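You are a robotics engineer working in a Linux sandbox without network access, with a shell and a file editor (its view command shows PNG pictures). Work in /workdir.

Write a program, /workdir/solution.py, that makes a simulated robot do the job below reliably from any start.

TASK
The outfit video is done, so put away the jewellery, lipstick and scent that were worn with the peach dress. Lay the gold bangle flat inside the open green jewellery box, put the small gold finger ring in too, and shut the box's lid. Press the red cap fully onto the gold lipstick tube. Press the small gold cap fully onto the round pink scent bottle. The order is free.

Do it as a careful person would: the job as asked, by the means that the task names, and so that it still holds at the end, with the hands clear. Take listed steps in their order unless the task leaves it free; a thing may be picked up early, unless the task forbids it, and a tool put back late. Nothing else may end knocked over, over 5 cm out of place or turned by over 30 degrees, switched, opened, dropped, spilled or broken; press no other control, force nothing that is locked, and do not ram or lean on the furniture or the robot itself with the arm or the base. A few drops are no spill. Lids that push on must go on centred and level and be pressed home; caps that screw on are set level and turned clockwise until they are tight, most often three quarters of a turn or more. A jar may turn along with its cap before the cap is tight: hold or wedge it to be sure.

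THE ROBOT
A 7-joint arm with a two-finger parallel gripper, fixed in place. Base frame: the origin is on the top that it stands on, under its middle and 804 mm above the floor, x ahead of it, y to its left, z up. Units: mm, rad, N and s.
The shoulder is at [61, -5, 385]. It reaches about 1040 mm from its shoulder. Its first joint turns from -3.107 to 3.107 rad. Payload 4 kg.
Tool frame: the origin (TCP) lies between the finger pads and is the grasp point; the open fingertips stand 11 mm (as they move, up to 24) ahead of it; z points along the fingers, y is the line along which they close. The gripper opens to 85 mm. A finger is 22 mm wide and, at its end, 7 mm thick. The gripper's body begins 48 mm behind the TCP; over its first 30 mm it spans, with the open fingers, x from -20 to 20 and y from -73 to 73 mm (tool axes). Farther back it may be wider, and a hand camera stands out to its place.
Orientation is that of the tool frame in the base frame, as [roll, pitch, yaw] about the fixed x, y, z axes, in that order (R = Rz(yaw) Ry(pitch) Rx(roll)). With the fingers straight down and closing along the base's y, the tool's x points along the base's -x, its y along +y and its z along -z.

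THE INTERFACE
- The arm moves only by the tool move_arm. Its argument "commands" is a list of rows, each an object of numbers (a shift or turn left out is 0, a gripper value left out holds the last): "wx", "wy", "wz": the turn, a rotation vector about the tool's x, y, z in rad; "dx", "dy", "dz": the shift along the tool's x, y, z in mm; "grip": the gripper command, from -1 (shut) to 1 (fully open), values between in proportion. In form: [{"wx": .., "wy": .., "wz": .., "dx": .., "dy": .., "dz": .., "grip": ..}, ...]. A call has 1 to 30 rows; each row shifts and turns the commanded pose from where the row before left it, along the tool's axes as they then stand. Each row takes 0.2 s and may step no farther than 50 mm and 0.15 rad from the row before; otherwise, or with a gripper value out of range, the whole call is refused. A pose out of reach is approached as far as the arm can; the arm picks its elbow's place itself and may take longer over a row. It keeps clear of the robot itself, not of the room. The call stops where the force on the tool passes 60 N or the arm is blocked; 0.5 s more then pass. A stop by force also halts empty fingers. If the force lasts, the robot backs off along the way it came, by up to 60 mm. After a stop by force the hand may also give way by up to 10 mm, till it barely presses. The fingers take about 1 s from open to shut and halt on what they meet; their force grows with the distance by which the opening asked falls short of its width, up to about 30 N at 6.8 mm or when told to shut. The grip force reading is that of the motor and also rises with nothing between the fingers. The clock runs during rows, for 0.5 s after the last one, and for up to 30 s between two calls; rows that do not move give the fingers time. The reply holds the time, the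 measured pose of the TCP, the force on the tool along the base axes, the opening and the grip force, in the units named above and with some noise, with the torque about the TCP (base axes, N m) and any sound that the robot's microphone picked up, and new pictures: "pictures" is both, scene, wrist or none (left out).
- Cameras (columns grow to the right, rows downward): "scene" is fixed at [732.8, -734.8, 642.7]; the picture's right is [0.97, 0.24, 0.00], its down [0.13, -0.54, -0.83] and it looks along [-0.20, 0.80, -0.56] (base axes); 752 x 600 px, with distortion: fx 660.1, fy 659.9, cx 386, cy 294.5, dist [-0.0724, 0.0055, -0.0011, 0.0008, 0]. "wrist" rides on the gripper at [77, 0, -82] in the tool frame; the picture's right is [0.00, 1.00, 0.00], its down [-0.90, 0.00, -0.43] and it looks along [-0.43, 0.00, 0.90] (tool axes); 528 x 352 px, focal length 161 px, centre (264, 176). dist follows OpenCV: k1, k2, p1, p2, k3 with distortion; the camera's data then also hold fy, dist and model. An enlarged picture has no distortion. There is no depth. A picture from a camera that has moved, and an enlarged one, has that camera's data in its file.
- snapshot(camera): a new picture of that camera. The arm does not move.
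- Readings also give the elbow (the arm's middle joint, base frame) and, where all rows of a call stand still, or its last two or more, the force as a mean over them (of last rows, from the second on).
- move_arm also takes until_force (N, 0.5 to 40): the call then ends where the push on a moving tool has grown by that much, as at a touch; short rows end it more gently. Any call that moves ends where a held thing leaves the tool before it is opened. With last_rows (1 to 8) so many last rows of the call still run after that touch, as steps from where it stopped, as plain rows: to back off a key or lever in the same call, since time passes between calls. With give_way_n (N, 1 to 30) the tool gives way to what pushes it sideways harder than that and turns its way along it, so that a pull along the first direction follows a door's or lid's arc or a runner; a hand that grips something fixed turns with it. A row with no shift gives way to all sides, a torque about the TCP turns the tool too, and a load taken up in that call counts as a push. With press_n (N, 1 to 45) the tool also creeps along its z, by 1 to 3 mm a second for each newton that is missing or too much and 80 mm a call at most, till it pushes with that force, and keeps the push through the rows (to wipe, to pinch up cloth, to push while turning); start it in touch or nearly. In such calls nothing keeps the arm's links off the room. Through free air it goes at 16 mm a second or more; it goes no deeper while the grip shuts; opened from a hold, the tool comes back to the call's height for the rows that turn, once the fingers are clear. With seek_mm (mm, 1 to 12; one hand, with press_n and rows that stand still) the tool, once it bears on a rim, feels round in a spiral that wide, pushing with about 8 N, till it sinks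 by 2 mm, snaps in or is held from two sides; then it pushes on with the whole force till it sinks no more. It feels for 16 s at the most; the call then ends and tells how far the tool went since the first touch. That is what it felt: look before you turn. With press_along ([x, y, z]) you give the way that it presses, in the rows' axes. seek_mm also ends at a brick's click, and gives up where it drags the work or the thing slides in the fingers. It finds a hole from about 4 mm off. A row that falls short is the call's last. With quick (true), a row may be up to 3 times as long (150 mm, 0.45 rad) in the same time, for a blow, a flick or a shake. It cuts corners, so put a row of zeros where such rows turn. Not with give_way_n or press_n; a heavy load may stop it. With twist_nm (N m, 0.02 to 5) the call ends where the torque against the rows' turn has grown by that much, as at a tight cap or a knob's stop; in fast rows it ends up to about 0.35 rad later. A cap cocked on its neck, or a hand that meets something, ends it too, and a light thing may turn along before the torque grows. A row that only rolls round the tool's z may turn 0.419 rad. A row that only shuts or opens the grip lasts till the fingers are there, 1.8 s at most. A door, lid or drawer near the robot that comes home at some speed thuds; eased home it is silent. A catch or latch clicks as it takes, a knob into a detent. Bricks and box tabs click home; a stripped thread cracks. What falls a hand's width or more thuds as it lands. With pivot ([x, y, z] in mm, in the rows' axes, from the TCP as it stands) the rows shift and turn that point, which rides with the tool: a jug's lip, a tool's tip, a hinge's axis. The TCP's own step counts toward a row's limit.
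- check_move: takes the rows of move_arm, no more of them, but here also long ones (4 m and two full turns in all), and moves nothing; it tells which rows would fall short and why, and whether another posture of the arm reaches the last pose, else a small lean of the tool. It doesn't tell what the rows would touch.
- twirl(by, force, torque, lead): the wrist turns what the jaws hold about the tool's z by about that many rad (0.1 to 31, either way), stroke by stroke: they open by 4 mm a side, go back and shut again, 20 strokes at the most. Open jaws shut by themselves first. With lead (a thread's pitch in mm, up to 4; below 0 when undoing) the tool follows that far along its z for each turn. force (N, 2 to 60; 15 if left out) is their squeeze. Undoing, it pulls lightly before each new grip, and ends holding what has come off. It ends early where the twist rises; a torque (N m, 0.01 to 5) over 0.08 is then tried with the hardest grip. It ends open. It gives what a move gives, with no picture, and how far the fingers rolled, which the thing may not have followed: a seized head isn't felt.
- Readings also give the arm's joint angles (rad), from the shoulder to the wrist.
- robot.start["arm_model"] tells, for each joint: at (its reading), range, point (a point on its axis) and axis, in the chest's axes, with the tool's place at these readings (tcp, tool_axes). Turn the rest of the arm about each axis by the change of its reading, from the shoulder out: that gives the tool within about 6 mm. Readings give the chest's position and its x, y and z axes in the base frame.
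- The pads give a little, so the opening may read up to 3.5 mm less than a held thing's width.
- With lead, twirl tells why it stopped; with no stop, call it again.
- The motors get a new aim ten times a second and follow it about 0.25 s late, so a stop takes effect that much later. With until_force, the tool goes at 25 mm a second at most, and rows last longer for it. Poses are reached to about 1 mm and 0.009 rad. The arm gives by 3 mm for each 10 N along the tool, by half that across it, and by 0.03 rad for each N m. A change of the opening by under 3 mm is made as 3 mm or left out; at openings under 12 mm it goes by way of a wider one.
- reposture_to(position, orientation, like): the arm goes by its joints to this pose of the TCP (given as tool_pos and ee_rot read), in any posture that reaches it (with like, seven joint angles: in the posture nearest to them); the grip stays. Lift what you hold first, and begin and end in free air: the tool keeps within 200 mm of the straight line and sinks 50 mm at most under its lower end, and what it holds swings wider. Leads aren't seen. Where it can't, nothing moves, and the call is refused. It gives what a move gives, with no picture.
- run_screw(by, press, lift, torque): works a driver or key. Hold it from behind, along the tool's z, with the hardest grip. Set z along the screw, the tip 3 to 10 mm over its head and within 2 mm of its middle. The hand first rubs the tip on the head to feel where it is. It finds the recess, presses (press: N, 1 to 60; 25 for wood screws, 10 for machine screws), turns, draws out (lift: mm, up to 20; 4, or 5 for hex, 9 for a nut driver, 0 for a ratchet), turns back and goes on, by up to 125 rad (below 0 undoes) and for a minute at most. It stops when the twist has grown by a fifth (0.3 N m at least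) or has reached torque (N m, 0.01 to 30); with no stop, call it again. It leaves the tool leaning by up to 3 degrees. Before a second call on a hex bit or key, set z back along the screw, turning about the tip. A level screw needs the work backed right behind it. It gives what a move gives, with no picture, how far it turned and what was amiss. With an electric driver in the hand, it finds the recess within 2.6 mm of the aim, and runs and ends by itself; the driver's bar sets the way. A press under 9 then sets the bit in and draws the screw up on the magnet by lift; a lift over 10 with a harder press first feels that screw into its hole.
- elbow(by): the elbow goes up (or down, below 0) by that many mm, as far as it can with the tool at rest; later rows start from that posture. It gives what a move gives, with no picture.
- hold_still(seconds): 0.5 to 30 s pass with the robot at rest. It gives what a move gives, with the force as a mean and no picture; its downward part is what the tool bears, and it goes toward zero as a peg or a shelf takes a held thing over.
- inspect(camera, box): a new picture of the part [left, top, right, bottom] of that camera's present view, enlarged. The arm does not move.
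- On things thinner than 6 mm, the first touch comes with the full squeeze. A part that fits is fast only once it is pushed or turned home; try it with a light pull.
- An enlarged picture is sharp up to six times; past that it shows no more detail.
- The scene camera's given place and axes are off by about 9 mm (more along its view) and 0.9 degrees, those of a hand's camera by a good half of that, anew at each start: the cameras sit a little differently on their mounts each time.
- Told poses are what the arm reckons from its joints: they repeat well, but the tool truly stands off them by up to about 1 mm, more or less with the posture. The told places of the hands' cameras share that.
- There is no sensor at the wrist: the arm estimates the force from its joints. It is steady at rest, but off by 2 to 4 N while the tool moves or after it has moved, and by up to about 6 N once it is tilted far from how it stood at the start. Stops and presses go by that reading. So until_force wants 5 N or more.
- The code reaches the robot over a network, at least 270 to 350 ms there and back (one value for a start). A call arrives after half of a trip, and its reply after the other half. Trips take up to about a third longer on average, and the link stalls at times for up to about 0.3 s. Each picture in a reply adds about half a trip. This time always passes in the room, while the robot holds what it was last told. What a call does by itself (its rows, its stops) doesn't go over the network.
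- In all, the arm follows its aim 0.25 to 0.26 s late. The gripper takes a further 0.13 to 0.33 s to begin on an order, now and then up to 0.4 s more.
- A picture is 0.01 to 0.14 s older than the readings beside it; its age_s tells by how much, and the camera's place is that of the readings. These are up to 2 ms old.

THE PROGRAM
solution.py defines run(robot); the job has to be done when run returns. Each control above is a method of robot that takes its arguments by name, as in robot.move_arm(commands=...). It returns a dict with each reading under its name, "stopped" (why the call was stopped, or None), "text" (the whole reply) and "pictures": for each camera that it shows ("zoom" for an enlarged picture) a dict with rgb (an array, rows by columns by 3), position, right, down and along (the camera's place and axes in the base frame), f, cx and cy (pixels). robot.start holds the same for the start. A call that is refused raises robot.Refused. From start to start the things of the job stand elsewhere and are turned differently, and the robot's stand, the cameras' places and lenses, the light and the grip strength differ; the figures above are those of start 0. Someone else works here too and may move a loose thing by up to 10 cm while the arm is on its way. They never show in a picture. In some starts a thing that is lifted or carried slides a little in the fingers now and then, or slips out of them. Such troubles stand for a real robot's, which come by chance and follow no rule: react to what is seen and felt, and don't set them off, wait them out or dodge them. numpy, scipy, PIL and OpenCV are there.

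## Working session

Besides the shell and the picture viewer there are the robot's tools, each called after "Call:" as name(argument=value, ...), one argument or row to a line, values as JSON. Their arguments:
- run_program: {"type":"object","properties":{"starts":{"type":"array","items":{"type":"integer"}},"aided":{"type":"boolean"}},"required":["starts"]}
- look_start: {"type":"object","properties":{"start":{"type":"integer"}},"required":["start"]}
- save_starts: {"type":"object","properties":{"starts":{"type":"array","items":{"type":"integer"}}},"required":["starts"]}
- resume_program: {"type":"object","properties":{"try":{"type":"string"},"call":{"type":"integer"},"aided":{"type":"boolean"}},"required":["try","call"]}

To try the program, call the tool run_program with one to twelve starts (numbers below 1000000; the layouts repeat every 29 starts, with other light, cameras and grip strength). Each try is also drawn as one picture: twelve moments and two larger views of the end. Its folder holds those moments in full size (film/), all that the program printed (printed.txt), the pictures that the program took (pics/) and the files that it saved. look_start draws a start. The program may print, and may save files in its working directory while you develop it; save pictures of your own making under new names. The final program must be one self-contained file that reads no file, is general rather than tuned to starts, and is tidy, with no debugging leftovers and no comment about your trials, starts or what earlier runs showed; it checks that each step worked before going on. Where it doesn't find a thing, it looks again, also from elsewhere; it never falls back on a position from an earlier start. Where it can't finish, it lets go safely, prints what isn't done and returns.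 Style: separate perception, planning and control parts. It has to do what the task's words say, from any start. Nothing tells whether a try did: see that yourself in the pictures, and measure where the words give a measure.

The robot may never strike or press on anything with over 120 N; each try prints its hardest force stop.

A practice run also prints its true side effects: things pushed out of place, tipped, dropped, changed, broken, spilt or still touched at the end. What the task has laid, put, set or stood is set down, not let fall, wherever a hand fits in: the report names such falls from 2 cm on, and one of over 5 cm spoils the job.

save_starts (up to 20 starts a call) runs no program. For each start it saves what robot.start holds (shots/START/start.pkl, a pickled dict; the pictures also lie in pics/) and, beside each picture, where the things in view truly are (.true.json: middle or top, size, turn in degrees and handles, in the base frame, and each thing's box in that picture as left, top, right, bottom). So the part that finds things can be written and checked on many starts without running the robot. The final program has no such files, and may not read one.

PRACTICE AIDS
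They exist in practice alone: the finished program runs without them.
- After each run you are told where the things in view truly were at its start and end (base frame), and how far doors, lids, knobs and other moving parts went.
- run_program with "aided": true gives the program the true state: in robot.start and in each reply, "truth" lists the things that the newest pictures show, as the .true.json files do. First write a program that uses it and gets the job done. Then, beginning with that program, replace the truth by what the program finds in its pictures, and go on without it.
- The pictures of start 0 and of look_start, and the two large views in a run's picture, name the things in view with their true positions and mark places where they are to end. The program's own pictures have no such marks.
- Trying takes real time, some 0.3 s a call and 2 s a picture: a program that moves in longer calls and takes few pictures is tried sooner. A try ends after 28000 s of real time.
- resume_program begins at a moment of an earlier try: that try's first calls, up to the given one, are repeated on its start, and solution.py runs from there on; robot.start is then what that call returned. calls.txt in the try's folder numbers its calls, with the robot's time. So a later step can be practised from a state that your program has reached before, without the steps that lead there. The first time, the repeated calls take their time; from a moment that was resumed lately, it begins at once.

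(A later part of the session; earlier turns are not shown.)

```bash
cd /workdir; mkdir -p dev; cat > dev/summ.py <<'E'
import pickle, json, glob, numpy as np, cv2, sys
for s in range(29):
    try: d=pickle.load(open(f'shots/{s}/start.pkl','rb'))
    except: continue
    p=d['pictures']['scene']
    print('==',s,d['tool_pos'],d['ee_rot'],'cam',p['position'],p['along'],p['f'],p['rgb'].shape,d['pictures']['wrist']['f'],d['pictures']['wrist']['rgb'].shape, d['chest position'])
    seen=set()
    for c in ['scene','wrist']:
      for t in json.load(open(f'shots/{s}/pics/000_{c}.true.json'))['things']:
        key=(t['name'],'top' in t)
        if key in seen: continue
        seen.add(key)
        if 'top' in t: continue
        print('   ',c[0],t['name'],t['centre'],t.get('size'),t.get('yaw'),t.get('foot_top_z'),t.get('pivot',''),t.get('now',''), 'box' in t)
E
python3 dev/summ.py
```

```text
== 0 [444.7, 248.8, 367.1] [3.142, 0.0, 3.142] cam [ 732.8 -734.8  642.7] [-0.1972  0.8048 -0.5598] 660.1 (600, 752, 3) 160.7 (352, 528, 3) [0.0, 0.0, 384.5]
    s bangle [687.0, -231.0, -1.0] [75.0, 75.0, 8.0] -5.0 [-5.0, 3.0]   True
    s ring [634.0, -17.0, -2.0] [28.0, 24.0, 5.0] 100.0 [-5.0, 1.0]   True
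    s jewellery box [503.0, 96.0, 21.0] [110.0, 160.0, 50.0] 60.0 [-4.0, 46.0]   True
    s jewellery box lid [539.0, 156.0, 105.0] None None None [531.0, 144.0, 47.0] 100.0 True
    s red lipstick [321.0, 288.0, 28.0] [19.0, 19.0, 63.0] -140.0 [-4.0, 59.0]   True
    s rose scent bottle [798.0, -158.0, 31.0] [48.0, 48.0, 69.0] 97.0 [-4.0, 65.0]   True
    s red lipstick cap [311.0, 212.0, 16.0] [19.0, 19.0, 40.0] 135.0 [-4.0, 36.0]   True
== 1 [214.7, 383.4, 268.2] [-3.141, -0.002, 3.14] cam [-445.1 1193.8  824.9] [ 0.5323 -0.696  -0.4819] 753.1 (600, 752, 3) 160.7 (352, 528, 3) [-0.0, -0.1, 384.7]
    s bangle [536.0, 410.0, -1.0] [75.0, 75.0, 8.0] -122.0 [-5.0, 3.0]   True
    s ring [484.0, 188.0, -2.0] [28.0, 24.0, 5.0] 117.0 [-5.0, 1.0]   True
    s jewellery box [333.0, 341.0, 21.0] [110.0, 160.0, 50.0] -122.0 [-4.0, 46.0]   True
    s jewellery box lid [296.0, 282.0, 105.0] None None None [304.0, 294.0, 47.0] 100.0 True
    s red lipstick [291.0, 190.0, 28.0] [19.0, 19.0, 63.0] 135.0 [-4.0, 59.0]   True
    s rose scent bottle [830.0, 419.0, 31.0] [48.0, 48.0, 69.0] -76.0 [-4.0, 65.0]   True
    s red lipstick cap [20.0, 320.0, 16.0] [19.0, 19.0, 40.0] 180.0 [-4.0, 36.0]   True
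    s polish dauber [270.0, 130.0, 33.0] [40.0, 40.0, 74.0] 180.0 [-4.0, 70.0]   True
    s polish lid [360.0, 120.0, 11.0] [81.0, 79.0, 11.0] 180.0 [6.0, 17.0]   True
    s polish tin [360.0, 120.0, 4.0] [71.0, 71.0, 16.0] 180.0 [-4.0, 12.0]   True
    s third bench drawer [338.0, 242.0, -131.0] None None None  -0.0 True
    s shoe brush [300.0, 25.0, 16.0] [150.0, 46.0, 40.0] -175.0 [-4.0, 36.0]   True
== 2 [109.7, 446.8, 297.7] [-3.141, 0.0, 3.142] cam [ 965.5 -181.   703.2] [-0.5831  0.555  -0.5933] 604.7 (600, 752, 3) 160.7 (352, 528, 3) [0.1, -0.0, 384.8]
    s bangle [572.0, 360.0, -1.0] [75.0, 75.0, 8.0] 118.0 [-5.0, 3.0]   True
    s ring [515.0, 241.0, -2.0] [28.0, 24.0, 5.0] 119.0 [-5.0, 1.0]   True
    s jewellery box [336.0, 370.0, 21.0] [110.0, 160.0, 50.0] 124.0 [-4.0, 46.0]   True
    s jewellery box lid [298.0, 428.0, 105.0] None None None [306.0, 416.0, 47.0] 100.0 True
    s red lipstick [158.0, 281.0, 28.0] [19.0, 19.0, 63.0] -177.0 [-4.0, 59.0]   True
    s rose scent bottle [727.0, 418.0, 31.0] [48.0, 48.0, 69.0] -114.0 [-4.0, 65.0]   True
    s red lipstick cap [120.0, 320.0, 16.0] [19.0, 19.0, 40.0] 180.0 [-4.0, 36.0]   True
== 3 [540.1, -57.2, 295.5] [-3.141, 0.0, 3.141] cam [869.1 657.4 719.8] [-0.4138 -0.7025 -0.579 ] 522.0 (600, 752, 3) 160.7 (352, 528, 3) [0.1, 0.1, 384.7]
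    s bangle [600.0, -209.0, -1.0] [75.0, 75.0, 8.0] 110.0 [-5.0, 3.0]   True
    s ring [529.0, 23.0, -2.0] [28.0, 24.0, 5.0] -54.0 [-5.0, 1.0]   True
    s jewellery box [394.0, 52.0, 21.0] [110.0, 160.0, 50.0] 105.0 [-4.0, 46.0]   True
    s jewellery box lid [376.0, 119.0, 105.0] None None None [380.0, 105.0, 47.0] 100.0 True
    s red lipstick [293.0, 221.0, 28.0] [19.0, 19.0, 63.0] 133.0 [-4.0, 59.0]   True
    s rose scent bottle [914.0, -327.0, 31.0] [48.0, 48.0, 69.0] -179.0 [-4.0, 65.0]   True
    s polish lid [339.0, -170.0, 11.0] [81.0, 79.0, 11.0] 135.0 [6.0, 17.0]   True
    s polish tin [339.0, -170.0, 4.0] [71.0, 71.0, 16.0] 135.0 [-4.0, 12.0]   True
    s polish dauber [283.0, -99.0, 33.0] [40.0, 40.0, 74.0] 135.0 [-4.0, 70.0]   True
    s rose scent cap [771.0, -233.0, 7.0] [21.0, 21.0, 22.0] 135.0 [-4.0, 18.0]   True
    s shoe brush [230.0, -194.0, 16.0] [150.0, 46.0, 40.0] 140.0 [-4.0, 36.0]   True
    s third bench drawer [410.0, -67.0, -131.0] None None None  -0.0 True
== 4 [422.9, 118.8, 341.3] [-3.141, 0.0, 3.142] cam [1293.2  601.9 1106. ] [-0.5587 -0.4353 -0.706 ] 754.3 (600, 752, 3) 160.7 (352, 528, 3) [-0.0, 0.0, 384.9]
    s bangle [805.0, -76.0, -1.0] [75.0, 75.0, 8.0] 124.0 [-5.0, 3.0]   True
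    s ring [705.0, -19.0, -2.0] [28.0, 24.0, 5.0] 168.0 [-5.0, 1.0]   True
    s jewellery box [645.0, -100.0, 21.0] [110.0, 160.0, 50.0] -138.0 [-4.0, 46.0]   True
    s jewellery box lid [593.0, -147.0, 105.0] None None None [604.0, -137.0, 47.0] 100.0 True
    s red lipstick [297.0, 250.0, 28.0] [19.0, 19.0, 63.0] 95.0 [-4.0, 59.0]   True
    s rose scent bottle [873.0, -308.0, 31.0] [48.0, 48.0, 69.0] 80.0 [-4.0, 65.0]   True
    s red lipstick cap [346.0, 247.0, 16.0] [19.0, 19.0, 40.0] 135.0 [-4.0, 36.0]   True
    s polish dauber [389.0, -64.0, 33.0] [40.0, 40.0, 74.0] 135.0 [-4.0, 70.0]   True
    s polish lid [445.0, -134.0, 11.0] [81.0, 79.0, 11.0] 135.0 [6.0, 17.0]   True
    s polish tin [445.0, -134.0, 4.0] [71.0, 71.0, 16.0] 135.0 [-4.0, 12.0]   True
    s shoe brush [336.0, -159.0, 16.0] [150.0, 46.0, 40.0] 140.0 [-4.0, 36.0]   True
== 5 [488.5, 3.8, 300.6] [-3.142, 0.0, -3.141] cam [817.8 440.6 891.2] [-0.3652 -0.4894 -0.7919] 531.8 (600, 752, 3) 160.7 (352, 528, 3) [-0.0, -0.2, 384.8]
    s bangle [662.0, -235.0, -1.0] [75.0, 75.0, 8.0] -37.0 [-5.0, 3.0]   True
    s ring [680.0, -129.0, -2.0] [28.0, 24.0, 5.0] 36.0 [-5.0, 1.0]   True
    s jewellery box [617.0, 25.0, 21.0] [110.0, 160.0, 50.0] 40.0 [-4.0, 46.0]   True
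    s jewellery box lid [670.0, 70.0, 105.0] None None None [659.0, 61.0, 47.0] 100.0 True
    s red lipstick [404.0, 260.0, 28.0] [19.0, 19.0, 63.0] -77.0 [-4.0, 59.0]   True
    s rose scent bottle [776.0, -242.0, 31.0] [48.0, 48.0, 69.0] 35.0 [-4.0, 65.0]   True
    s polish dauber [354.0, -99.0, 33.0] [40.0, 40.0, 74.0] 135.0 [-4.0, 70.0]   True
    s polish lid [410.0, -170.0, 11.0] [81.0, 79.0, 11.0] 135.0 [6.0, 17.0]   True
    s polish tin [410.0, -170.0, 4.0] [71.0, 71.0, 16.0] 135.0 [-4.0, 12.0]   True
    s red lipstick cap [311.0, 212.0, 16.0] [19.0, 19.0, 40.0] 135.0 [-4.0, 36.0]   True
    s shoe brush [301.0, -194.0, 16.0] [150.0, 46.0, 40.0] 140.0 [-4.0, 36.0]   True
    s third bench drawer [481.0, -67.0, -131.0] None None None  -0.0 True
== 6 [537.3, 78.4, 268.3] [3.14, 0.0, -3.138] cam [1177.8 -330.7  806.6] [-0.6355  0.2741 -0.7218] 543.9 (600, 752, 3) 160.7 (352, 528, 3) [-0.0, -0.1, 384.7]
    s bangle [718.0, -151.0, -1.0] [75.0, 75.0, 8.0] 92.0 [-5.0, 3.0]   True
    s ring [614.0, -42.0, -2.0] [28.0, 24.0, 5.0] -33.0 [-5.0, 1.0]   True
    s jewellery box [557.0, 112.0, 21.0] [110.0, 160.0, 50.0] 73.0 [-4.0, 46.0]   True
    s jewellery box lid [577.0, 178.0, 105.0] None None None [573.0, 164.0, 47.0] 100.0 True
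    s red lipstick [369.0, 27.0, 28.0] [19.0, 19.0, 63.0] -138.0 [-4.0, 59.0]   True
    s rose scent bottle [817.0, -349.0, 31.0] [48.0, 48.0, 69.0] -80.0 [-4.0, 65.0]   True
    s polish dauber [389.0, -64.0, 33.0] [40.0, 40.0, 74.0] 135.0 [-4.0, 70.0]   True
    s polish lid [445.0, -134.0, 11.0] [81.0, 79.0, 11.0] 135.0 [6.0, 17.0]   True
    s polish tin [445.0, -134.0, 4.0] [71.0, 71.0, 16.0] 135.0 [-4.0, 12.0]   True
    s red lipstick cap [346.0, 247.0, 16.0] [19.0, 19.0, 40.0] 135.0 [-4.0, 36.0]   True
    s shoe brush [336.0, -159.0, 16.0] [150.0, 46.0, 40.0] 140.0 [-4.0, 36.0]   True
    s third bench drawer [516.0, -32.0, -131.0] None None None  -0.0 True
== 7 [336.3, 365.8, 304.5] [3.141, -0.003, 3.141] cam [-45.1 798.5 961.2] [ 0.2873 -0.5445 -0.788 ] 581.6 (600, 752, 3) 160.7 (352, 528, 3) [0.1, 0.1, 384.7]
    s bangle [547.0, 414.0, -1.0] [75.0, 75.0, 8.0] 13.0 [-5.0, 3.0]   True
    s ring [627.0, 335.0, -2.0] [28.0, 24.0, 5.0] -97.0 [-5.0, 1.0]   True
    s jewellery box [298.0, 331.0, 21.0] [110.0, 160.0, 50.0] 95.0 [-4.0, 46.0]   True
    s jewellery box lid [292.0, 400.0, 105.0] None None None [293.0, 386.0, 47.0] 100.0 True
    s red lipstick [294.0, 433.0, 28.0] [19.0, 19.0, 63.0] -71.0 [-4.0, 59.0]   True
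    s rose scent bottle [860.0, 278.0, 31.0] [48.0, 48.0, 69.0] -136.0 [-4.0, 65.0]   True
    s polish dauber [270.0, 130.0, 33.0] [40.0, 40.0, 74.0] 180.0 [-4.0, 70.0]   True
    s polish lid [360.0, 120.0, 11.0] [81.0, 79.0, 11.0] 180.0 [6.0, 17.0]   True
    s polish tin [360.0, 120.0, 4.0] [71.0, 71.0, 16.0] 180.0 [-4.0, 12.0]   True
    s red lipstick cap [20.0, 320.0, 16.0] [19.0, 19.0, 40.0] 180.0 [-4.0, 36.0]   True
    s shoe brush [300.0, 25.0, 16.0] [150.0, 46.0, 40.0] -175.0 [-4.0, 36.0]   True
== 8 [460.9, 176.2, 277.3] [-3.14, -0.002, 3.141] cam [1234.1  242.3  737.5] [-0.6697 -0.2785 -0.6884] 554.8 (600, 752, 3) 160.7 (352, 528, 3) [-0.2, 0.0, 384.9]
    s bangle [470.0, 60.0, 3.0] [75.0, 75.0, 8.0] 108.0 [-1.0, 7.0]   True
    s ring [392.0, 76.0, 2.0] [28.0, 24.0, 5.0] 52.0 [-1.0, 5.0]   True
    s jewellery box [703.0, -35.0, 25.0] [110.0, 160.0, 50.0] -177.0 [0.0, 50.0]   True
    s jewellery box lid [634.0, -39.0, 109.0] None None None [648.0, -38.0, 51.0] 100.0 True
    s red lipstick [956.0, 91.0, 32.0] [19.0, 19.0, 63.0] -141.0 [0.0, 63.0]   True
    s rose scent bottle [304.0, 82.0, 35.0] [48.0, 48.0, 69.0] -165.0 [0.0, 69.0]   True
    s polish lid [640.0, 180.0, 15.0] [81.0, 79.0, 11.0] 0.0 [10.0, 21.0]   True
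    s polish tin [640.0, 180.0, 8.0] [71.0, 71.0, 16.0] 0.0 [0.0, 16.0]   True
    s boot lace end [611.0, 494.0, 181.0] None None None   True
    s shoe brush [700.0, 275.0, 20.0] [150.0, 46.0, 40.0] 5.0 [0.0, 40.0]   True
    s polish dauber [730.0, 170.0, 37.0] [40.0, 40.0, 74.0] 0.0 [0.0, 74.0]   True
    s rose scent cap [290.0, -80.0, 11.0] [21.0, 21.0, 22.0] 0.0 [0.0, 22.0]   True
    s laced boot [647.0, 481.0, 118.0] [251.0, 86.0, 235.0] 90.0 [0.0, 235.0]   True
== 9 [463.6, 283.5, 267.6] [3.142, 0.0, -3.142] cam [1340.2 -209.2  666.7] [-0.8105  0.1231 -0.5727] 676.0 (600, 752, 3) 160.7 (352, 528, 3) [0.0, 0.1, 384.7]
    s bangle [769.0, -199.0, -1.0] [75.0, 75.0, 8.0] 12.0 [-5.0, 3.0]   True
    s ring [590.0, -97.0, -2.0] [28.0, 24.0, 5.0] -110.0 [-5.0, 1.0]   True
    s jewellery box [532.0, 37.0, 21.0] [110.0, 160.0, 50.0] 126.0 [-4.0, 46.0]   True
    s jewellery box lid [491.0, 93.0, 105.0] None None None [500.0, 82.0, 47.0] 100.0 True
    s red lipstick [373.0, -70.0, 28.0] [19.0, 19.0, 63.0] 62.0 [-4.0, 59.0]   True
    s rose scent bottle [822.0, -393.0, 31.0] [48.0, 48.0, 69.0] -135.0 [-4.0, 65.0]   True
    s red lipstick cap [346.0, 177.0, 16.0] [19.0, 19.0, 40.0] 135.0 [-4.0, 36.0]   False
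== 10 [423.1, 97.5, 267.4] [3.142, 0.0, -3.141] cam [ 639.4 -717.8  829.9] [-0.0346  0.6887 -0.7242] 661.3 (600, 752, 3) 160.7 (352, 528, 3) [-0.1, -0.0, 384.6]
    s bangle [746.0, -155.0, -1.0] [75.0, 75.0, 8.0] 166.0 [-5.0, 3.0]   True
    s ring [581.0, -110.0, -2.0] [28.0, 24.0, 5.0] -14.0 [-5.0, 1.0]   True
    s jewellery box [529.0, 14.0, 21.0] [110.0, 160.0, 50.0] 99.0 [-4.0, 46.0]   True
    s jewellery box lid [518.0, 83.0, 105.0] None None None [520.0, 68.0, 47.0] 100.0 True
    s red lipstick [307.0, 119.0, 28.0] [19.0, 19.0, 63.0] 126.0 [-4.0, 59.0]   True
    s rose scent bottle [895.0, -310.0, 31.0] [48.0, 48.0, 69.0] -161.0 [-4.0, 65.0]   True
    s red lipstick cap [382.0, 212.0, 16.0] [19.0, 19.0, 40.0] 135.0 [-4.0, 36.0]   True
    s polish dauber [424.0, -99.0, 33.0] [40.0, 40.0, 74.0] 135.0 [-4.0, 70.0]   True
    s polish lid [481.0, -170.0, 11.0] [81.0, 79.0, 11.0] 135.0 [6.0, 17.0]   True
    s polish tin [481.0, -170.0, 4.0] [71.0, 71.0, 16.0] 135.0 [-4.0, 12.0]   True
    s shoe brush [371.0, -194.0, 16.0] [150.0, 46.0, 40.0] 140.0 [-4.0, 36.0]   True
== 11 [424.3, -315.6, 340.6] [-3.141, 0.0, -3.142] cam [144.2 671.2 689.5] [ 0.2729 -0.7214 -0.6365] 605.7 (600, 752, 3) 160.7 (352, 528, 3) [0.1, -0.0, 384.7]
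    s bangle [718.0, -18.0, -1.0] [75.0, 75.0, 8.0] -142.0 [-5.0, 3.0]   True
    s ring [713.0, -171.0, -2.0] [28.0, 24.0, 5.0] -26.0 [-5.0, 1.0]   True
    s jewellery box [404.0, 143.0, 21.0] [110.0, 160.0, 50.0] -141.0 [-4.0, 46.0]   True
    s jewellery box lid [351.0, 99.0, 105.0] None None None [362.0, 108.0, 47.0] 100.0 True
    s red lipstick [368.0, 347.0, 28.0] [19.0, 19.0, 63.0] -170.0 [-4.0, 59.0]   True
    s rose scent bottle [800.0, -153.0, 31.0] [48.0, 48.0, 69.0] -14.0 [-4.0, 65.0]   True
    s boot lace end [244.0, -377.0, 177.0] None None None   True
    s laced boot [227.0, -342.0, 114.0] [251.0, 86.0, 235.0] -135.0 [-4.0, 231.0]   True
    s shoe brush [336.0, -159.0, 16.0] [150.0, 46.0, 40.0] 140.0 [-4.0, 36.0]   True
    s polish lid [445.0, -134.0, 11.0] [81.0, 79.0, 11.0] 135.0 [6.0, 17.0]   True
    s glass spray [78.0, -304.0, 553.0] [111.0, 58.0, 270.0] 135.0 [418.0, 688.0]   True
== 12 [92.2, 417.3, 307.2] [3.14, 0.0, 3.14] cam [ 473.5 1309.7 1118.1] [-0.0386 -0.7181 -0.6948] 723.4 (600, 752, 3) 160.7 (352, 528, 3) [0.1, -0.0, 385.0]
    s bangle [672.0, 397.0, 3.0] [75.0, 75.0, 8.0] -96.0 [-1.0, 7.0]   True
    s ring [648.0, 216.0, 2.0] [28.0, 24.0, 5.0] -66.0 [-1.0, 5.0]   True
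    s jewellery box [371.0, 370.0, 25.0] [110.0, 160.0, 50.0] -35.0 [0.0, 50.0]   True
    s jewellery box lid [428.0, 330.0, 109.0] None None None [416.0, 338.0, 51.0] 100.0 True
    s red lipstick [189.0, 213.0, 32.0] [19.0, 19.0, 63.0] 59.0 [0.0, 63.0]   True
    s rose scent bottle [920.0, 421.0, 35.0] [48.0, 48.0, 69.0] -178.0 [0.0, 69.0]   True
    s red lipstick cap [70.0, 320.0, 20.0] [19.0, 19.0, 40.0] 180.0 [0.0, 40.0]   True
== 13 [541.9, 43.7, 304.0] [3.14, 0.002, 3.142] cam [  904.5 -1108.4   855.5] [-0.2707  0.7803 -0.5638] 754.3 (600, 752, 3) 160.7 (352, 528, 3) [0.1, -0.2, 384.6]
    s bangle [607.0, -169.0, -1.0] [75.0, 75.0, 8.0] -139.0 [-5.0, 3.0]   True
    s ring [770.0, -114.0, -2.0] [28.0, 24.0, 5.0] 45.0 [-5.0, 1.0]   True
    s jewellery box [583.0, 7.0, 21.0] [110.0, 160.0, 50.0] 169.0 [-4.0, 46.0]   True
    s jewellery box lid [515.0, 21.0, 105.0] None None None [529.0, 18.0, 47.0] 100.0 True
    s red lipstick [238.0, 326.0, 28.0] [19.0, 19.0, 63.0] -35.0 [-4.0, 59.0]   True
    s rose scent bottle [847.0, -379.0, 31.0] [48.0, 48.0, 69.0] -153.0 [-4.0, 65.0]   True
    s polish dauber [354.0, -99.0, 33.0] [40.0, 40.0, 74.0] 135.0 [-4.0, 70.0]   True
    s polish lid [410.0, -170.0, 11.0] [81.0, 79.0, 11.0] 135.0 [6.0, 17.0]   True
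    s polish tin [410.0, -170.0, 4.0] [71.0, 71.0, 16.0] 135.0 [-4.0, 12.0]   True
    s red lipstick cap [311.0, 212.0, 16.0] [19.0, 19.0, 40.0] 135.0 [-4.0, 36.0]   True
    s shoe brush [301.0, -194.0, 16.0] [150.0, 46.0, 40.0] 140.0 [-4.0, 36.0]   True
== 14 [520.9, -154.9, 287.1] [3.142, 0.0, -3.138] cam [1019.1  -17.6  990.7] [-0.5313 -0.0556 -0.8454] 562.1 (600, 752, 3) 160.7 (352, 528, 3) [-0.0, -0.1, 385.0]
    s bangle [800.0, -308.0, -1.0] [75.0, 75.0, 8.0] -71.0 [-5.0, 3.0]   True
    s ring [619.0, -317.0, -2.0] [28.0, 24.0, 5.0] 123.0 [-5.0, 1.0]   True
    s jewellery box [616.0, -91.0, 21.0] [110.0, 160.0, 50.0] -126.0 [-4.0, 46.0]   True
    s jewellery box lid [576.0, -148.0, 105.0] None None None [584.0, -136.0, 47.0] 100.0 True
    s red lipstick [150.0, 332.0, 28.0] [19.0, 19.0, 63.0] -72.0 [-4.0, 59.0]   True
    s rose scent bottle [659.0, -253.0, 31.0] [48.0, 48.0, 69.0] 48.0 [-4.0, 65.0]   True
    s polish lid [339.0, -170.0, 11.0] [81.0, 79.0, 11.0] 135.0 [6.0, 17.0]   True
    s polish tin [339.0, -170.0, 4.0] [71.0, 71.0, 16.0] 135.0 [-4.0, 12.0]   True
    s polish dauber [283.0, -99.0, 33.0] [40.0, 40.0, 74.0] 135.0 [-4.0, 70.0]   True
    s rose scent cap [771.0, -233.0, 7.0] [21.0, 21.0, 22.0] 135.0 [-4.0, 18.0]   True
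    s shoe brush [230.0, -194.0, 16.0] [150.0, 46.0, 40.0] 140.0 [-4.0, 36.0]   True
    s third bench drawer [410.0, -67.0, -131.0] None None None  -0.0 True
== 15 [511.2, 184.5, 349.1] [-3.141, 0.0, -3.142] cam [ -48.  -560.1 1185.4] [ 0.4271  0.4475 -0.7857] 754.3 (600, 752, 3) 160.7 (352, 528, 3) [0.0, 0.1, 384.8]
    s bangle [479.0, -89.0, 3.0] [75.0, 75.0, 8.0] 107.0 [-1.0, 7.0]   True
    s ring [616.0, -69.0, 2.0] [28.0, 24.0, 5.0] -79.0 [-1.0, 5.0]   True
    s jewellery box [661.0, 49.0, 25.0] [110.0, 160.0, 50.0] -108.0 [0.0, 50.0]   True
    s jewellery box lid [640.0, -17.0, 109.0] None None None [644.0, -3.0, 51.0] 100.0 True
    s red lipstick [828.0, 30.0, 32.0] [19.0, 19.0, 63.0] 166.0 [0.0, 63.0]   True
    s rose scent bottle [468.0, 3.0, 35.0] [48.0, 48.0, 69.0] 6.0 [0.0, 69.0]   True
    s polish lid [640.0, 180.0, 15.0] [81.0, 79.0, 11.0] 0.0 [10.0, 21.0]   True
    s polish tin [640.0, 180.0, 8.0] [71.0, 71.0, 16.0] 0.0 [0.0, 16.0]   True
    s boot lace end [611.0, 494.0, 181.0] None None None   False
    s polish dauber [730.0, 170.0, 37.0] [40.0, 40.0, 74.0] 0.0 [0.0, 74.0]   True
    s shoe brush [700.0, 275.0, 20.0] [150.0, 46.0, 40.0] 5.0 [0.0, 40.0]   True
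    s laced boot [647.0, 481.0, 118.0] [251.0, 86.0, 235.0] 90.0 [0.0, 235.0]   True
== 16 [354.3, 259.8, 278.2] [3.141, 0.0, 3.142] cam [611.3 706.4 749.3] [-0.283  -0.7436 -0.6057] 552.1 (600, 752, 3) 160.7 (352, 528, 3) [0.0, 0.0, 384.9]
    s bangle [612.0, -212.0, -1.0] [75.0, 75.0, 8.0] -43.0 [-5.0, 3.0]   True
    s ring [595.0, -71.0, -2.0] [28.0, 24.0, 5.0] 77.0 [-5.0, 1.0]   True
    s jewellery box [400.0, -10.0, 21.0] [110.0, 160.0, 50.0] -49.0 [-4.0, 46.0]   True
    s jewellery box lid [446.0, -62.0, 105.0] None None None [436.0, -51.0, 47.0] 100.0 True
    s red lipstick [301.0, 98.0, 28.0] [19.0, 19.0, 63.0] -5.0 [-4.0, 59.0]   True
    s rose scent bottle [687.0, -342.0, 31.0] [48.0, 48.0, 69.0] -99.0 [-4.0, 65.0]   True
    s red lipstick cap [240.0, 212.0, 16.0] [19.0, 19.0, 40.0] 135.0 [-4.0, 36.0]   True
    s polish dauber [283.0, -99.0, 33.0] [40.0, 40.0, 74.0] 135.0 [-4.0, 70.0]   True
== 17 [474.6, -265.2, 355.8] [-3.142, 0.0, 3.141] cam [1124.6 -184.9  840.6] [-0.6255  0.1088 -0.7726] 507.8 (600, 752, 3) 160.7 (352, 528, 3) [-0.0, -0.1, 384.8]
    s bangle [744.0, -25.0, -1.0] [75.0, 75.0, 8.0] 62.0 [-5.0, 3.0]   True
    s ring [573.0, -255.0, -2.0] [28.0, 24.0, 5.0] -23.0 [-5.0, 1.0]   True
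    s jewellery box [563.0, 120.0, 21.0] [110.0, 160.0, 50.0] -60.0 [-4.0, 46.0]   True
    s jewellery box lid [598.0, 60.0, 105.0] None None None [591.0, 73.0, 47.0] 100.0 True
    s red lipstick [322.0, 192.0, 28.0] [19.0, 19.0, 63.0] 2.0 [-4.0, 59.0]   True
    s rose scent bottle [808.0, -331.0, 31.0] [48.0, 48.0, 69.0] -119.0 [-4.0, 65.0]   True
    s boot lace end [280.0, -412.0, 177.0] None None None   True
    s polish lid [481.0, -170.0, 11.0] [81.0, 79.0, 11.0] 135.0 [6.0, 17.0]   True
    s shoe brush [371.0, -194.0, 16.0] [150.0, 46.0, 40.0] 140.0 [-4.0, 36.0]   True
    s polish tin [481.0, -170.0, 4.0] [71.0, 71.0, 16.0] 135.0 [-4.0, 12.0]   True
    s polish dauber [424.0, -99.0, 33.0] [40.0, 40.0, 74.0] 135.0 [-4.0, 70.0]   True
    s laced boot [263.0, -377.0, 114.0] [251.0, 86.0, 235.0] -135.0 [-4.0, 231.0]   True
== 18 [419.0, -345.8, 263.2] [-3.14, 0.0, -3.141] cam [420.7 565.5 857.7] [-0.0378 -0.679  -0.7332] 596.0 (600, 752, 3) 160.7 (352, 528, 3) [0.2, 0.2, 384.6]
    s bangle [762.0, -322.0, 3.0] [75.0, 75.0, 8.0] 51.0 [-1.0, 7.0]   True
    s ring [383.0, -122.0, 2.0] [28.0, 24.0, 5.0] -100.0 [-1.0, 5.0]   True
    s jewellery box [453.0, 99.0, 25.0] [110.0, 160.0, 50.0] 66.0 [0.0, 50.0]   True
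    s jewellery box lid [481.0, 162.0, 109.0] None None None [475.0, 149.0, 51.0] 100.0 True
    s red lipstick [337.0, -17.0, 32.0] [19.0, 19.0, 63.0] 12.0 [0.0, 63.0]   True
    s rose scent bottle [774.0, -468.0, 35.0] [48.0, 48.0, 69.0] 30.0 [0.0, 69.0]   True
    s boot lace end [209.0, -483.0, 181.0] None None None   True
    s polish lid [410.0, -240.0, 15.0] [81.0, 79.0, 11.0] 135.0 [10.0, 21.0]   True
    s polish tin [410.0, -240.0, 8.0] [71.0, 71.0, 16.0] 135.0 [0.0, 16.0]   True
    s shoe brush [301.0, -265.0, 20.0] [150.0, 46.0, 40.0] 140.0 [0.0, 40.0]   True
    s polish dauber [354.0, -170.0, 37.0] [40.0, 40.0, 74.0] 135.0 [0.0, 74.0]   True
    s laced boot [192.0, -448.0, 118.0] [251.0, 86.0, 235.0] -135.0 [0.0, 235.0]   True
== 19 [370.2, 397.8, 293.5] [-3.142, 0.0, 3.14] cam [715.7 536.8 880.1] [-0.2295 -0.576  -0.7846] 602.3 (600, 752, 3) 160.7 (352, 528, 3) [0.1, 0.0, 384.8]
    s bangle [687.0, -229.0, -1.0] [75.0, 75.0, 8.0] -112.0 [-5.0, 3.0]   True
    s ring [508.0, -177.0, -2.0] [28.0, 24.0, 5.0] 93.0 [-5.0, 1.0]   True
    s jewellery box [413.0, 163.0, 21.0] [110.0, 160.0, 50.0] -53.0 [-4.0, 46.0]   True
    s jewellery box lid [454.0, 107.0, 105.0] None None None [446.0, 118.0, 47.0] 100.0 True
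    s red lipstick [547.0, 119.0, 28.0] [19.0, 19.0, 63.0] 96.0 [-4.0, 59.0]   True
    s rose scent bottle [652.0, -95.0, 31.0] [48.0, 48.0, 69.0] 31.0 [-4.0, 65.0]   True
    s red lipstick cap [311.0, 212.0, 16.0] [19.0, 19.0, 40.0] 135.0 [-4.0, 36.0]   True
== 20 [516.5, -168.4, 271.4] [3.141, 0.0, 3.142] cam [ 459.3 -679.9  853.2] [ 0.015   0.6626 -0.7488] 656.9 (600, 752, 3) 160.7 (352, 528, 3) [0.1, 0.1, 384.6]
    s bangle [531.0, -136.0, -1.0] [75.0, 75.0, 8.0] -82.0 [-5.0, 3.0]   True
    s ring [586.0, -281.0, -2.0] [28.0, 24.0, 5.0] -15.0 [-5.0, 1.0]   True
    s jewellery box [333.0, 97.0, 21.0] [110.0, 160.0, 50.0] 55.0 [-4.0, 46.0]   True
    s jewellery box lid [373.0, 154.0, 105.0] None None None [365.0, 142.0, 47.0] 100.0 True
    s red lipstick [167.0, 242.0, 28.0] [19.0, 19.0, 63.0] 20.0 [-4.0, 59.0]   True
    s rose scent bottle [717.0, -327.0, 31.0] [48.0, 48.0, 69.0] -77.0 [-4.0, 65.0]   True
    s polish lid [339.0, -170.0, 11.0] [81.0, 79.0, 11.0] 135.0 [6.0, 17.0]   True
    s polish tin [339.0, -170.0, 4.0] [71.0, 71.0, 16.0] 135.0 [-4.0, 12.0]   True
    s polish dauber [283.0, -99.0, 33.0] [40.0, 40.0, 74.0] 135.0 [-4.0, 70.0]   True
    s rose scent cap [771.0, -233.0, 7.0] [21.0, 21.0, 22.0] 135.0 [-4.0, 18.0]   True
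    s shoe brush [230.0, -194.0, 16.0] [150.0, 46.0, 40.0] 140.0 [-4.0, 36.0]   True
== 21 [467.3, 97.4, 367.2] [3.141, 0.002, 3.142] cam [ 643.6 -711.   931.7] [-0.128   0.5671 -0.8137] 559.8 (600, 752, 3) 160.7 (352, 528, 3) [-0.1, 0.1, 384.8]
    s bangle [660.0, -181.0, -1.0] [75.0, 75.0, 8.0] 180.0 [-5.0, 3.0]   True
    s ring [535.0, -95.0, -2.0] [28.0, 24.0, 5.0] -10.0 [-5.0, 1.0]   True
    s jewellery box [368.0, 110.0, 21.0] [110.0, 160.0, 50.0] 42.0 [-4.0, 46.0]   True
    s jewellery box lid [419.0, 157.0, 105.0] None None None [408.0, 147.0, 47.0] 100.0 True
    s red lipstick [321.0, -62.0, 28.0] [19.0, 19.0, 63.0] 104.0 [-4.0, 59.0]   True
    s rose scent bottle [827.0, -449.0, 31.0] [48.0, 48.0, 69.0] 35.0 [-4.0, 65.0]   True
    s red lipstick cap [276.0, 177.0, 16.0] [19.0, 19.0, 40.0] 135.0 [-4.0, 36.0]   True
    s polish dauber [318.0, -134.0, 33.0] [40.0, 40.0, 74.0] 135.0 [-4.0, 70.0]   True
== 22 [421.7, -333.7, 309.6] [-3.142, 0.0, 3.142] cam [ 562.8  841.8 1111.6] [-0.1107 -0.6963 -0.7092] 754.3 (600, 752, 3) 160.7 (352, 528, 3) [-0.1, -0.1, 384.8]
    s bangle [735.0, -199.0, 3.0] [75.0, 75.0, 8.0] 35.0 [-1.0, 7.0]   True
    s ring [438.0, -141.0, 2.0] [28.0, 24.0, 5.0] 64.0 [-1.0, 5.0]   True
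    s jewellery box [511.0, -35.0, 25.0] [110.0, 160.0, 50.0] -21.0 [0.0, 50.0]   True
    s jewellery box lid [575.0, -60.0, 109.0] None None None [562.0, -55.0, 51.0] 100.0 True
    s red lipstick [348.0, 14.0, 32.0] [19.0, 19.0, 63.0] 3.0 [0.0, 63.0]   True
    s rose scent bottle [889.0, -484.0, 35.0] [48.0, 48.0, 69.0] 74.0 [0.0, 69.0]   True
    s boot lace end [209.0, -483.0, 181.0] None None None   True
    s polish lid [410.0, -240.0, 15.0] [81.0, 79.0, 11.0] 135.0 [10.0, 21.0]   True
    s polish tin [410.0, -240.0, 8.0] [71.0, 71.0, 16.0] 135.0 [0.0, 16.0]   True
    s shoe brush [301.0, -265.0, 20.0] [150.0, 46.0, 40.0] 140.0 [0.0, 40.0]   True
    s polish dauber [354.0, -170.0, 37.0] [40.0, 40.0, 74.0] 135.0 [0.0, 74.0]   True
    s laced boot [192.0, -448.0, 118.0] [251.0, 86.0, 235.0] -135.0 [0.0, 235.0]   True
== 23 [535.4, -98.9, 292.2] [-3.14, 0.002, -3.138] cam [237.1 544.5 884.4] [ 0.2008 -0.6046 -0.7708] 678.1 (600, 752, 3) 160.7 (352, 528, 3) [-0.1, 0.0, 384.8]
    s bangle [800.0, -108.0, -1.0] [75.0, 75.0, 8.0] 161.0 [-5.0, 3.0]   True
    s ring [713.0, -23.0, -2.0] [28.0, 24.0, 5.0] 84.0 [-5.0, 1.0]   True
    s jewellery box [560.0, 62.0, 21.0] [110.0, 160.0, 50.0] 147.0 [-4.0, 46.0]   True
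    s jewellery box lid [502.0, 100.0, 105.0] None None None [514.0, 92.0, 47.0] 100.0 True
    s red lipstick [448.0, 258.0, 28.0] [19.0, 19.0, 63.0] 34.0 [-4.0, 59.0]   True
    s rose scent bottle [648.0, -187.0, 31.0] [48.0, 48.0, 69.0] 137.0 [-4.0, 65.0]   True
    s polish lid [445.0, -134.0, 11.0] [81.0, 79.0, 11.0] 135.0 [6.0, 17.0]   True
    s polish tin [445.0, -134.0, 4.0] [71.0, 71.0, 16.0] 135.0 [-4.0, 12.0]   True
    s polish dauber [389.0, -64.0, 33.0] [40.0, 40.0, 74.0] 135.0 [-4.0, 70.0]   True
    s shoe brush [336.0, -159.0, 16.0] [150.0, 46.0, 40.0] 140.0 [-4.0, 36.0]   True
    s boot lace end [244.0, -377.0, 177.0] None None None   True
    s third bench drawer [516.0, -32.0, -131.0] None None None  -0.0 True
== 24 [473.8, 182.7, 270.8] [3.141, 0.0, 3.141] cam [702.8 728.2 747.7] [-0.276  -0.7238 -0.6324] 568.3 (600, 752, 3) 160.7 (352, 528, 3) [0.0, -0.0, 384.8]
    s bangle [778.0, -151.0, -1.0] [75.0, 75.0, 8.0] -95.0 [-5.0, 3.0]   True
    s ring [664.0, -43.0, -2.0] [28.0, 24.0, 5.0] 59.0 [-5.0, 1.0]   True
    s jewellery box [520.0, 51.0, 21.0] [110.0, 160.0, 50.0] 19.0 [-4.0, 46.0]   True
    s jewellery box lid [586.0, 73.0, 105.0] None None None [573.0, 69.0, 47.0] 100.0 True
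    s red lipstick [460.0, 219.0, 28.0] [19.0, 19.0, 63.0] -91.0 [-4.0, 59.0]   True
    s rose scent bottle [856.0, -320.0, 31.0] [48.0, 48.0, 69.0] 18.0 [-4.0, 65.0]   True
    s red lipstick cap [311.0, 212.0, 16.0] [19.0, 19.0, 40.0] 135.0 [-4.0, 36.0]   True
    s polish dauber [354.0, -99.0, 33.0] [40.0, 40.0, 74.0] 135.0 [-4.0, 70.0]   True
    s polish lid [410.0, -170.0, 11.0] [81.0, 79.0, 11.0] 135.0 [6.0, 17.0]   True
    s polish tin [410.0, -170.0, 4.0] [71.0, 71.0, 16.0] 135.0 [-4.0, 12.0]   True
== 25 [424.8, 339.4, 320.8] [3.141, 0.002, 3.141] cam [992.6 -55.  927.3] [-0.5234  0.0905 -0.8473] 520.6 (600, 752, 3) 160.7 (352, 528, 3) [-0.1, 0.0, 385.0]
    s bangle [635.0, -76.0, -1.0] [75.0, 75.0, 8.0] 65.0 [-5.0, 3.0]   True
    s ring [595.0, -1.0, -2.0] [28.0, 24.0, 5.0] -88.0 [-5.0, 1.0]   True
    s jewellery box [452.0, -5.0, 21.0] [110.0, 160.0, 50.0] -131.0 [-4.0, 46.0]   True
    s jewellery box lid [406.0, -57.0, 105.0] None None None [415.0, -46.0, 47.0] 100.0 True
    s red lipstick [520.0, 81.0, 28.0] [19.0, 19.0, 63.0] -147.0 [-4.0, 59.0]   True
    s rose scent bottle [617.0, -213.0, 31.0] [48.0, 48.0, 69.0] 29.0 [-4.0, 65.0]   True
    s red lipstick cap [311.0, 212.0, 16.0] [19.0, 19.0, 40.0] 135.0 [-4.0, 36.0]   True
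== 26 [476.5, 260.9, 342.0] [3.14, 0.0, 3.142] cam [1631.  -354.3  819.7] [-0.7946  0.2541 -0.5513] 754.3 (600, 752, 3) 160.7 (352, 528, 3) [0.1, -0.1, 384.7]
    s bangle [612.0, 2.0, -1.0] [75.0, 75.0, 8.0] -47.0 [-5.0, 3.0]   True
    s ring [504.0, 93.0, -2.0] [28.0, 24.0, 5.0] -38.0 [-5.0, 1.0]   True
    s jewellery box [467.0, -11.0, 21.0] [110.0, 160.0, 50.0] -133.0 [-4.0, 46.0]   True
    s jewellery box lid [419.0, -62.0, 105.0] None None None [429.0, -51.0, 47.0] 100.0 True
    s red lipstick [447.0, 198.0, 28.0] [19.0, 19.0, 63.0] -162.0 [-4.0, 59.0]   True
    s rose scent bottle [919.0, -303.0, 31.0] [48.0, 48.0, 69.0] -116.0 [-4.0, 65.0]   True
    s red lipstick cap [311.0, 212.0, 16.0] [19.0, 19.0, 40.0] 135.0 [-4.0, 36.0]   True
== 27 [459.5, 21.4, 361.5] [-3.141, 0.002, 3.14] cam [318.5 988.7 938.6] [ 0.1115 -0.7904 -0.6024] 754.3 (600, 752, 3) 160.7 (352, 528, 3) [-0.1, -0.2, 384.9]
    s bangle [788.0, -87.0, -1.0] [75.0, 75.0, 8.0] -142.0 [-5.0, 3.0]   True
    s ring [675.0, 4.0, -2.0] [28.0, 24.0, 5.0] -170.0 [-5.0, 1.0]   True
    s jewellery box [525.0, 33.0, 21.0] [110.0, 160.0, 50.0] 152.0 [-4.0, 46.0]   True
    s jewellery box lid [463.0, 65.0, 105.0] None None None [476.0, 58.0, 47.0] 100.0 True
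    s red lipstick [474.0, 188.0, 28.0] [19.0, 19.0, 63.0] 77.0 [-4.0, 59.0]   True
    s rose scent bottle [846.0, -317.0, 31.0] [48.0, 48.0, 69.0] 5.0 [-4.0, 65.0]   True
    s polish dauber [424.0, -99.0, 33.0] [40.0, 40.0, 74.0] 135.0 [-4.0, 70.0]   True
    s polish lid [481.0, -170.0, 11.0] [81.0, 79.0, 11.0] 135.0 [6.0, 17.0]   True
    s red lipstick cap [382.0, 212.0, 16.0] [19.0, 19.0, 40.0] 135.0 [-4.0, 36.0]   True
    s polish tin [481.0, -170.0, 4.0] [71.0, 71.0, 16.0] 135.0 [-4.0, 12.0]   True
    s shoe brush [371.0, -194.0, 16.0] [150.0, 46.0, 40.0] 140.0 [-4.0, 36.0]   True
== 28 [353.1, -294.1, 364.1] [3.141, 0.0, -3.142] cam [ 929.7 -309.   910.9] [-0.4955  0.2109 -0.8426] 492.9 (600, 752, 3) 160.7 (352, 528, 3) [0.0, -0.1, 384.9]
    s bangle [672.0, -175.0, -1.0] [75.0, 75.0, 8.0] -77.0 [-5.0, 3.0]   True
    s ring [665.0, -57.0, -2.0] [28.0, 24.0, 5.0] -58.0 [-5.0, 1.0]   True
    s jewellery box [383.0, 66.0, 21.0] [110.0, 160.0, 50.0] 6.0 [-4.0, 46.0]   True
    s jewellery box lid [452.0, 73.0, 105.0] None None None [437.0, 72.0, 47.0] 100.0 True
    s red lipstick [339.0, 279.0, 28.0] [19.0, 19.0, 63.0] 150.0 [-4.0, 59.0]   True
    s rose scent bottle [757.0, -330.0, 31.0] [48.0, 48.0, 69.0] 166.0 [-4.0, 65.0]   True
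    s boot lace end [209.0, -412.0, 177.0] None None None   True
    s laced boot [192.0, -377.0, 114.0] [251.0, 86.0, 235.0] -135.0 [-4.0, 231.0]   True
    s glass spray [42.0, -339.0, 553.0] [111.0, 58.0, 270.0] 135.0 [418.0, 688.0]   True
    s shoe brush [301.0, -194.0, 16.0] [150.0, 46.0, 40.0] 140.0 [-4.0, 36.0]   True
    s polish lid [410.0, -170.0, 11.0] [81.0, 79.0, 11.0] 135.0 [6.0, 17.0]   True
```

```bash
cd /workdir; cat > dev/mont.py <<'E'
import pickle, numpy as np, cv2, sys
def load(s): return pickle.load(open(f'shots/{s}/start.pkl','rb'))
for g in range(5):
    ims=[]
    for s in range(g*6,g*6+6):
        if s<29:
            im=load(s)['pictures']['scene']['rgb'][:,:,::-1].copy()
            cv2.putText(im,str(s),(5,30),0,1,(0,255,255),2)
        else: im=np.zeros((600,752,3),np.uint8)
        ims.append(im)
    m=np.vstack([np.hstack(ims[:3]),np.hstack(ims[3:])])
    cv2.imwrite(f'dev/m{g}.jpg',m,[1,92])
E
python3 dev/mont.py
```

```text
(no output)
```

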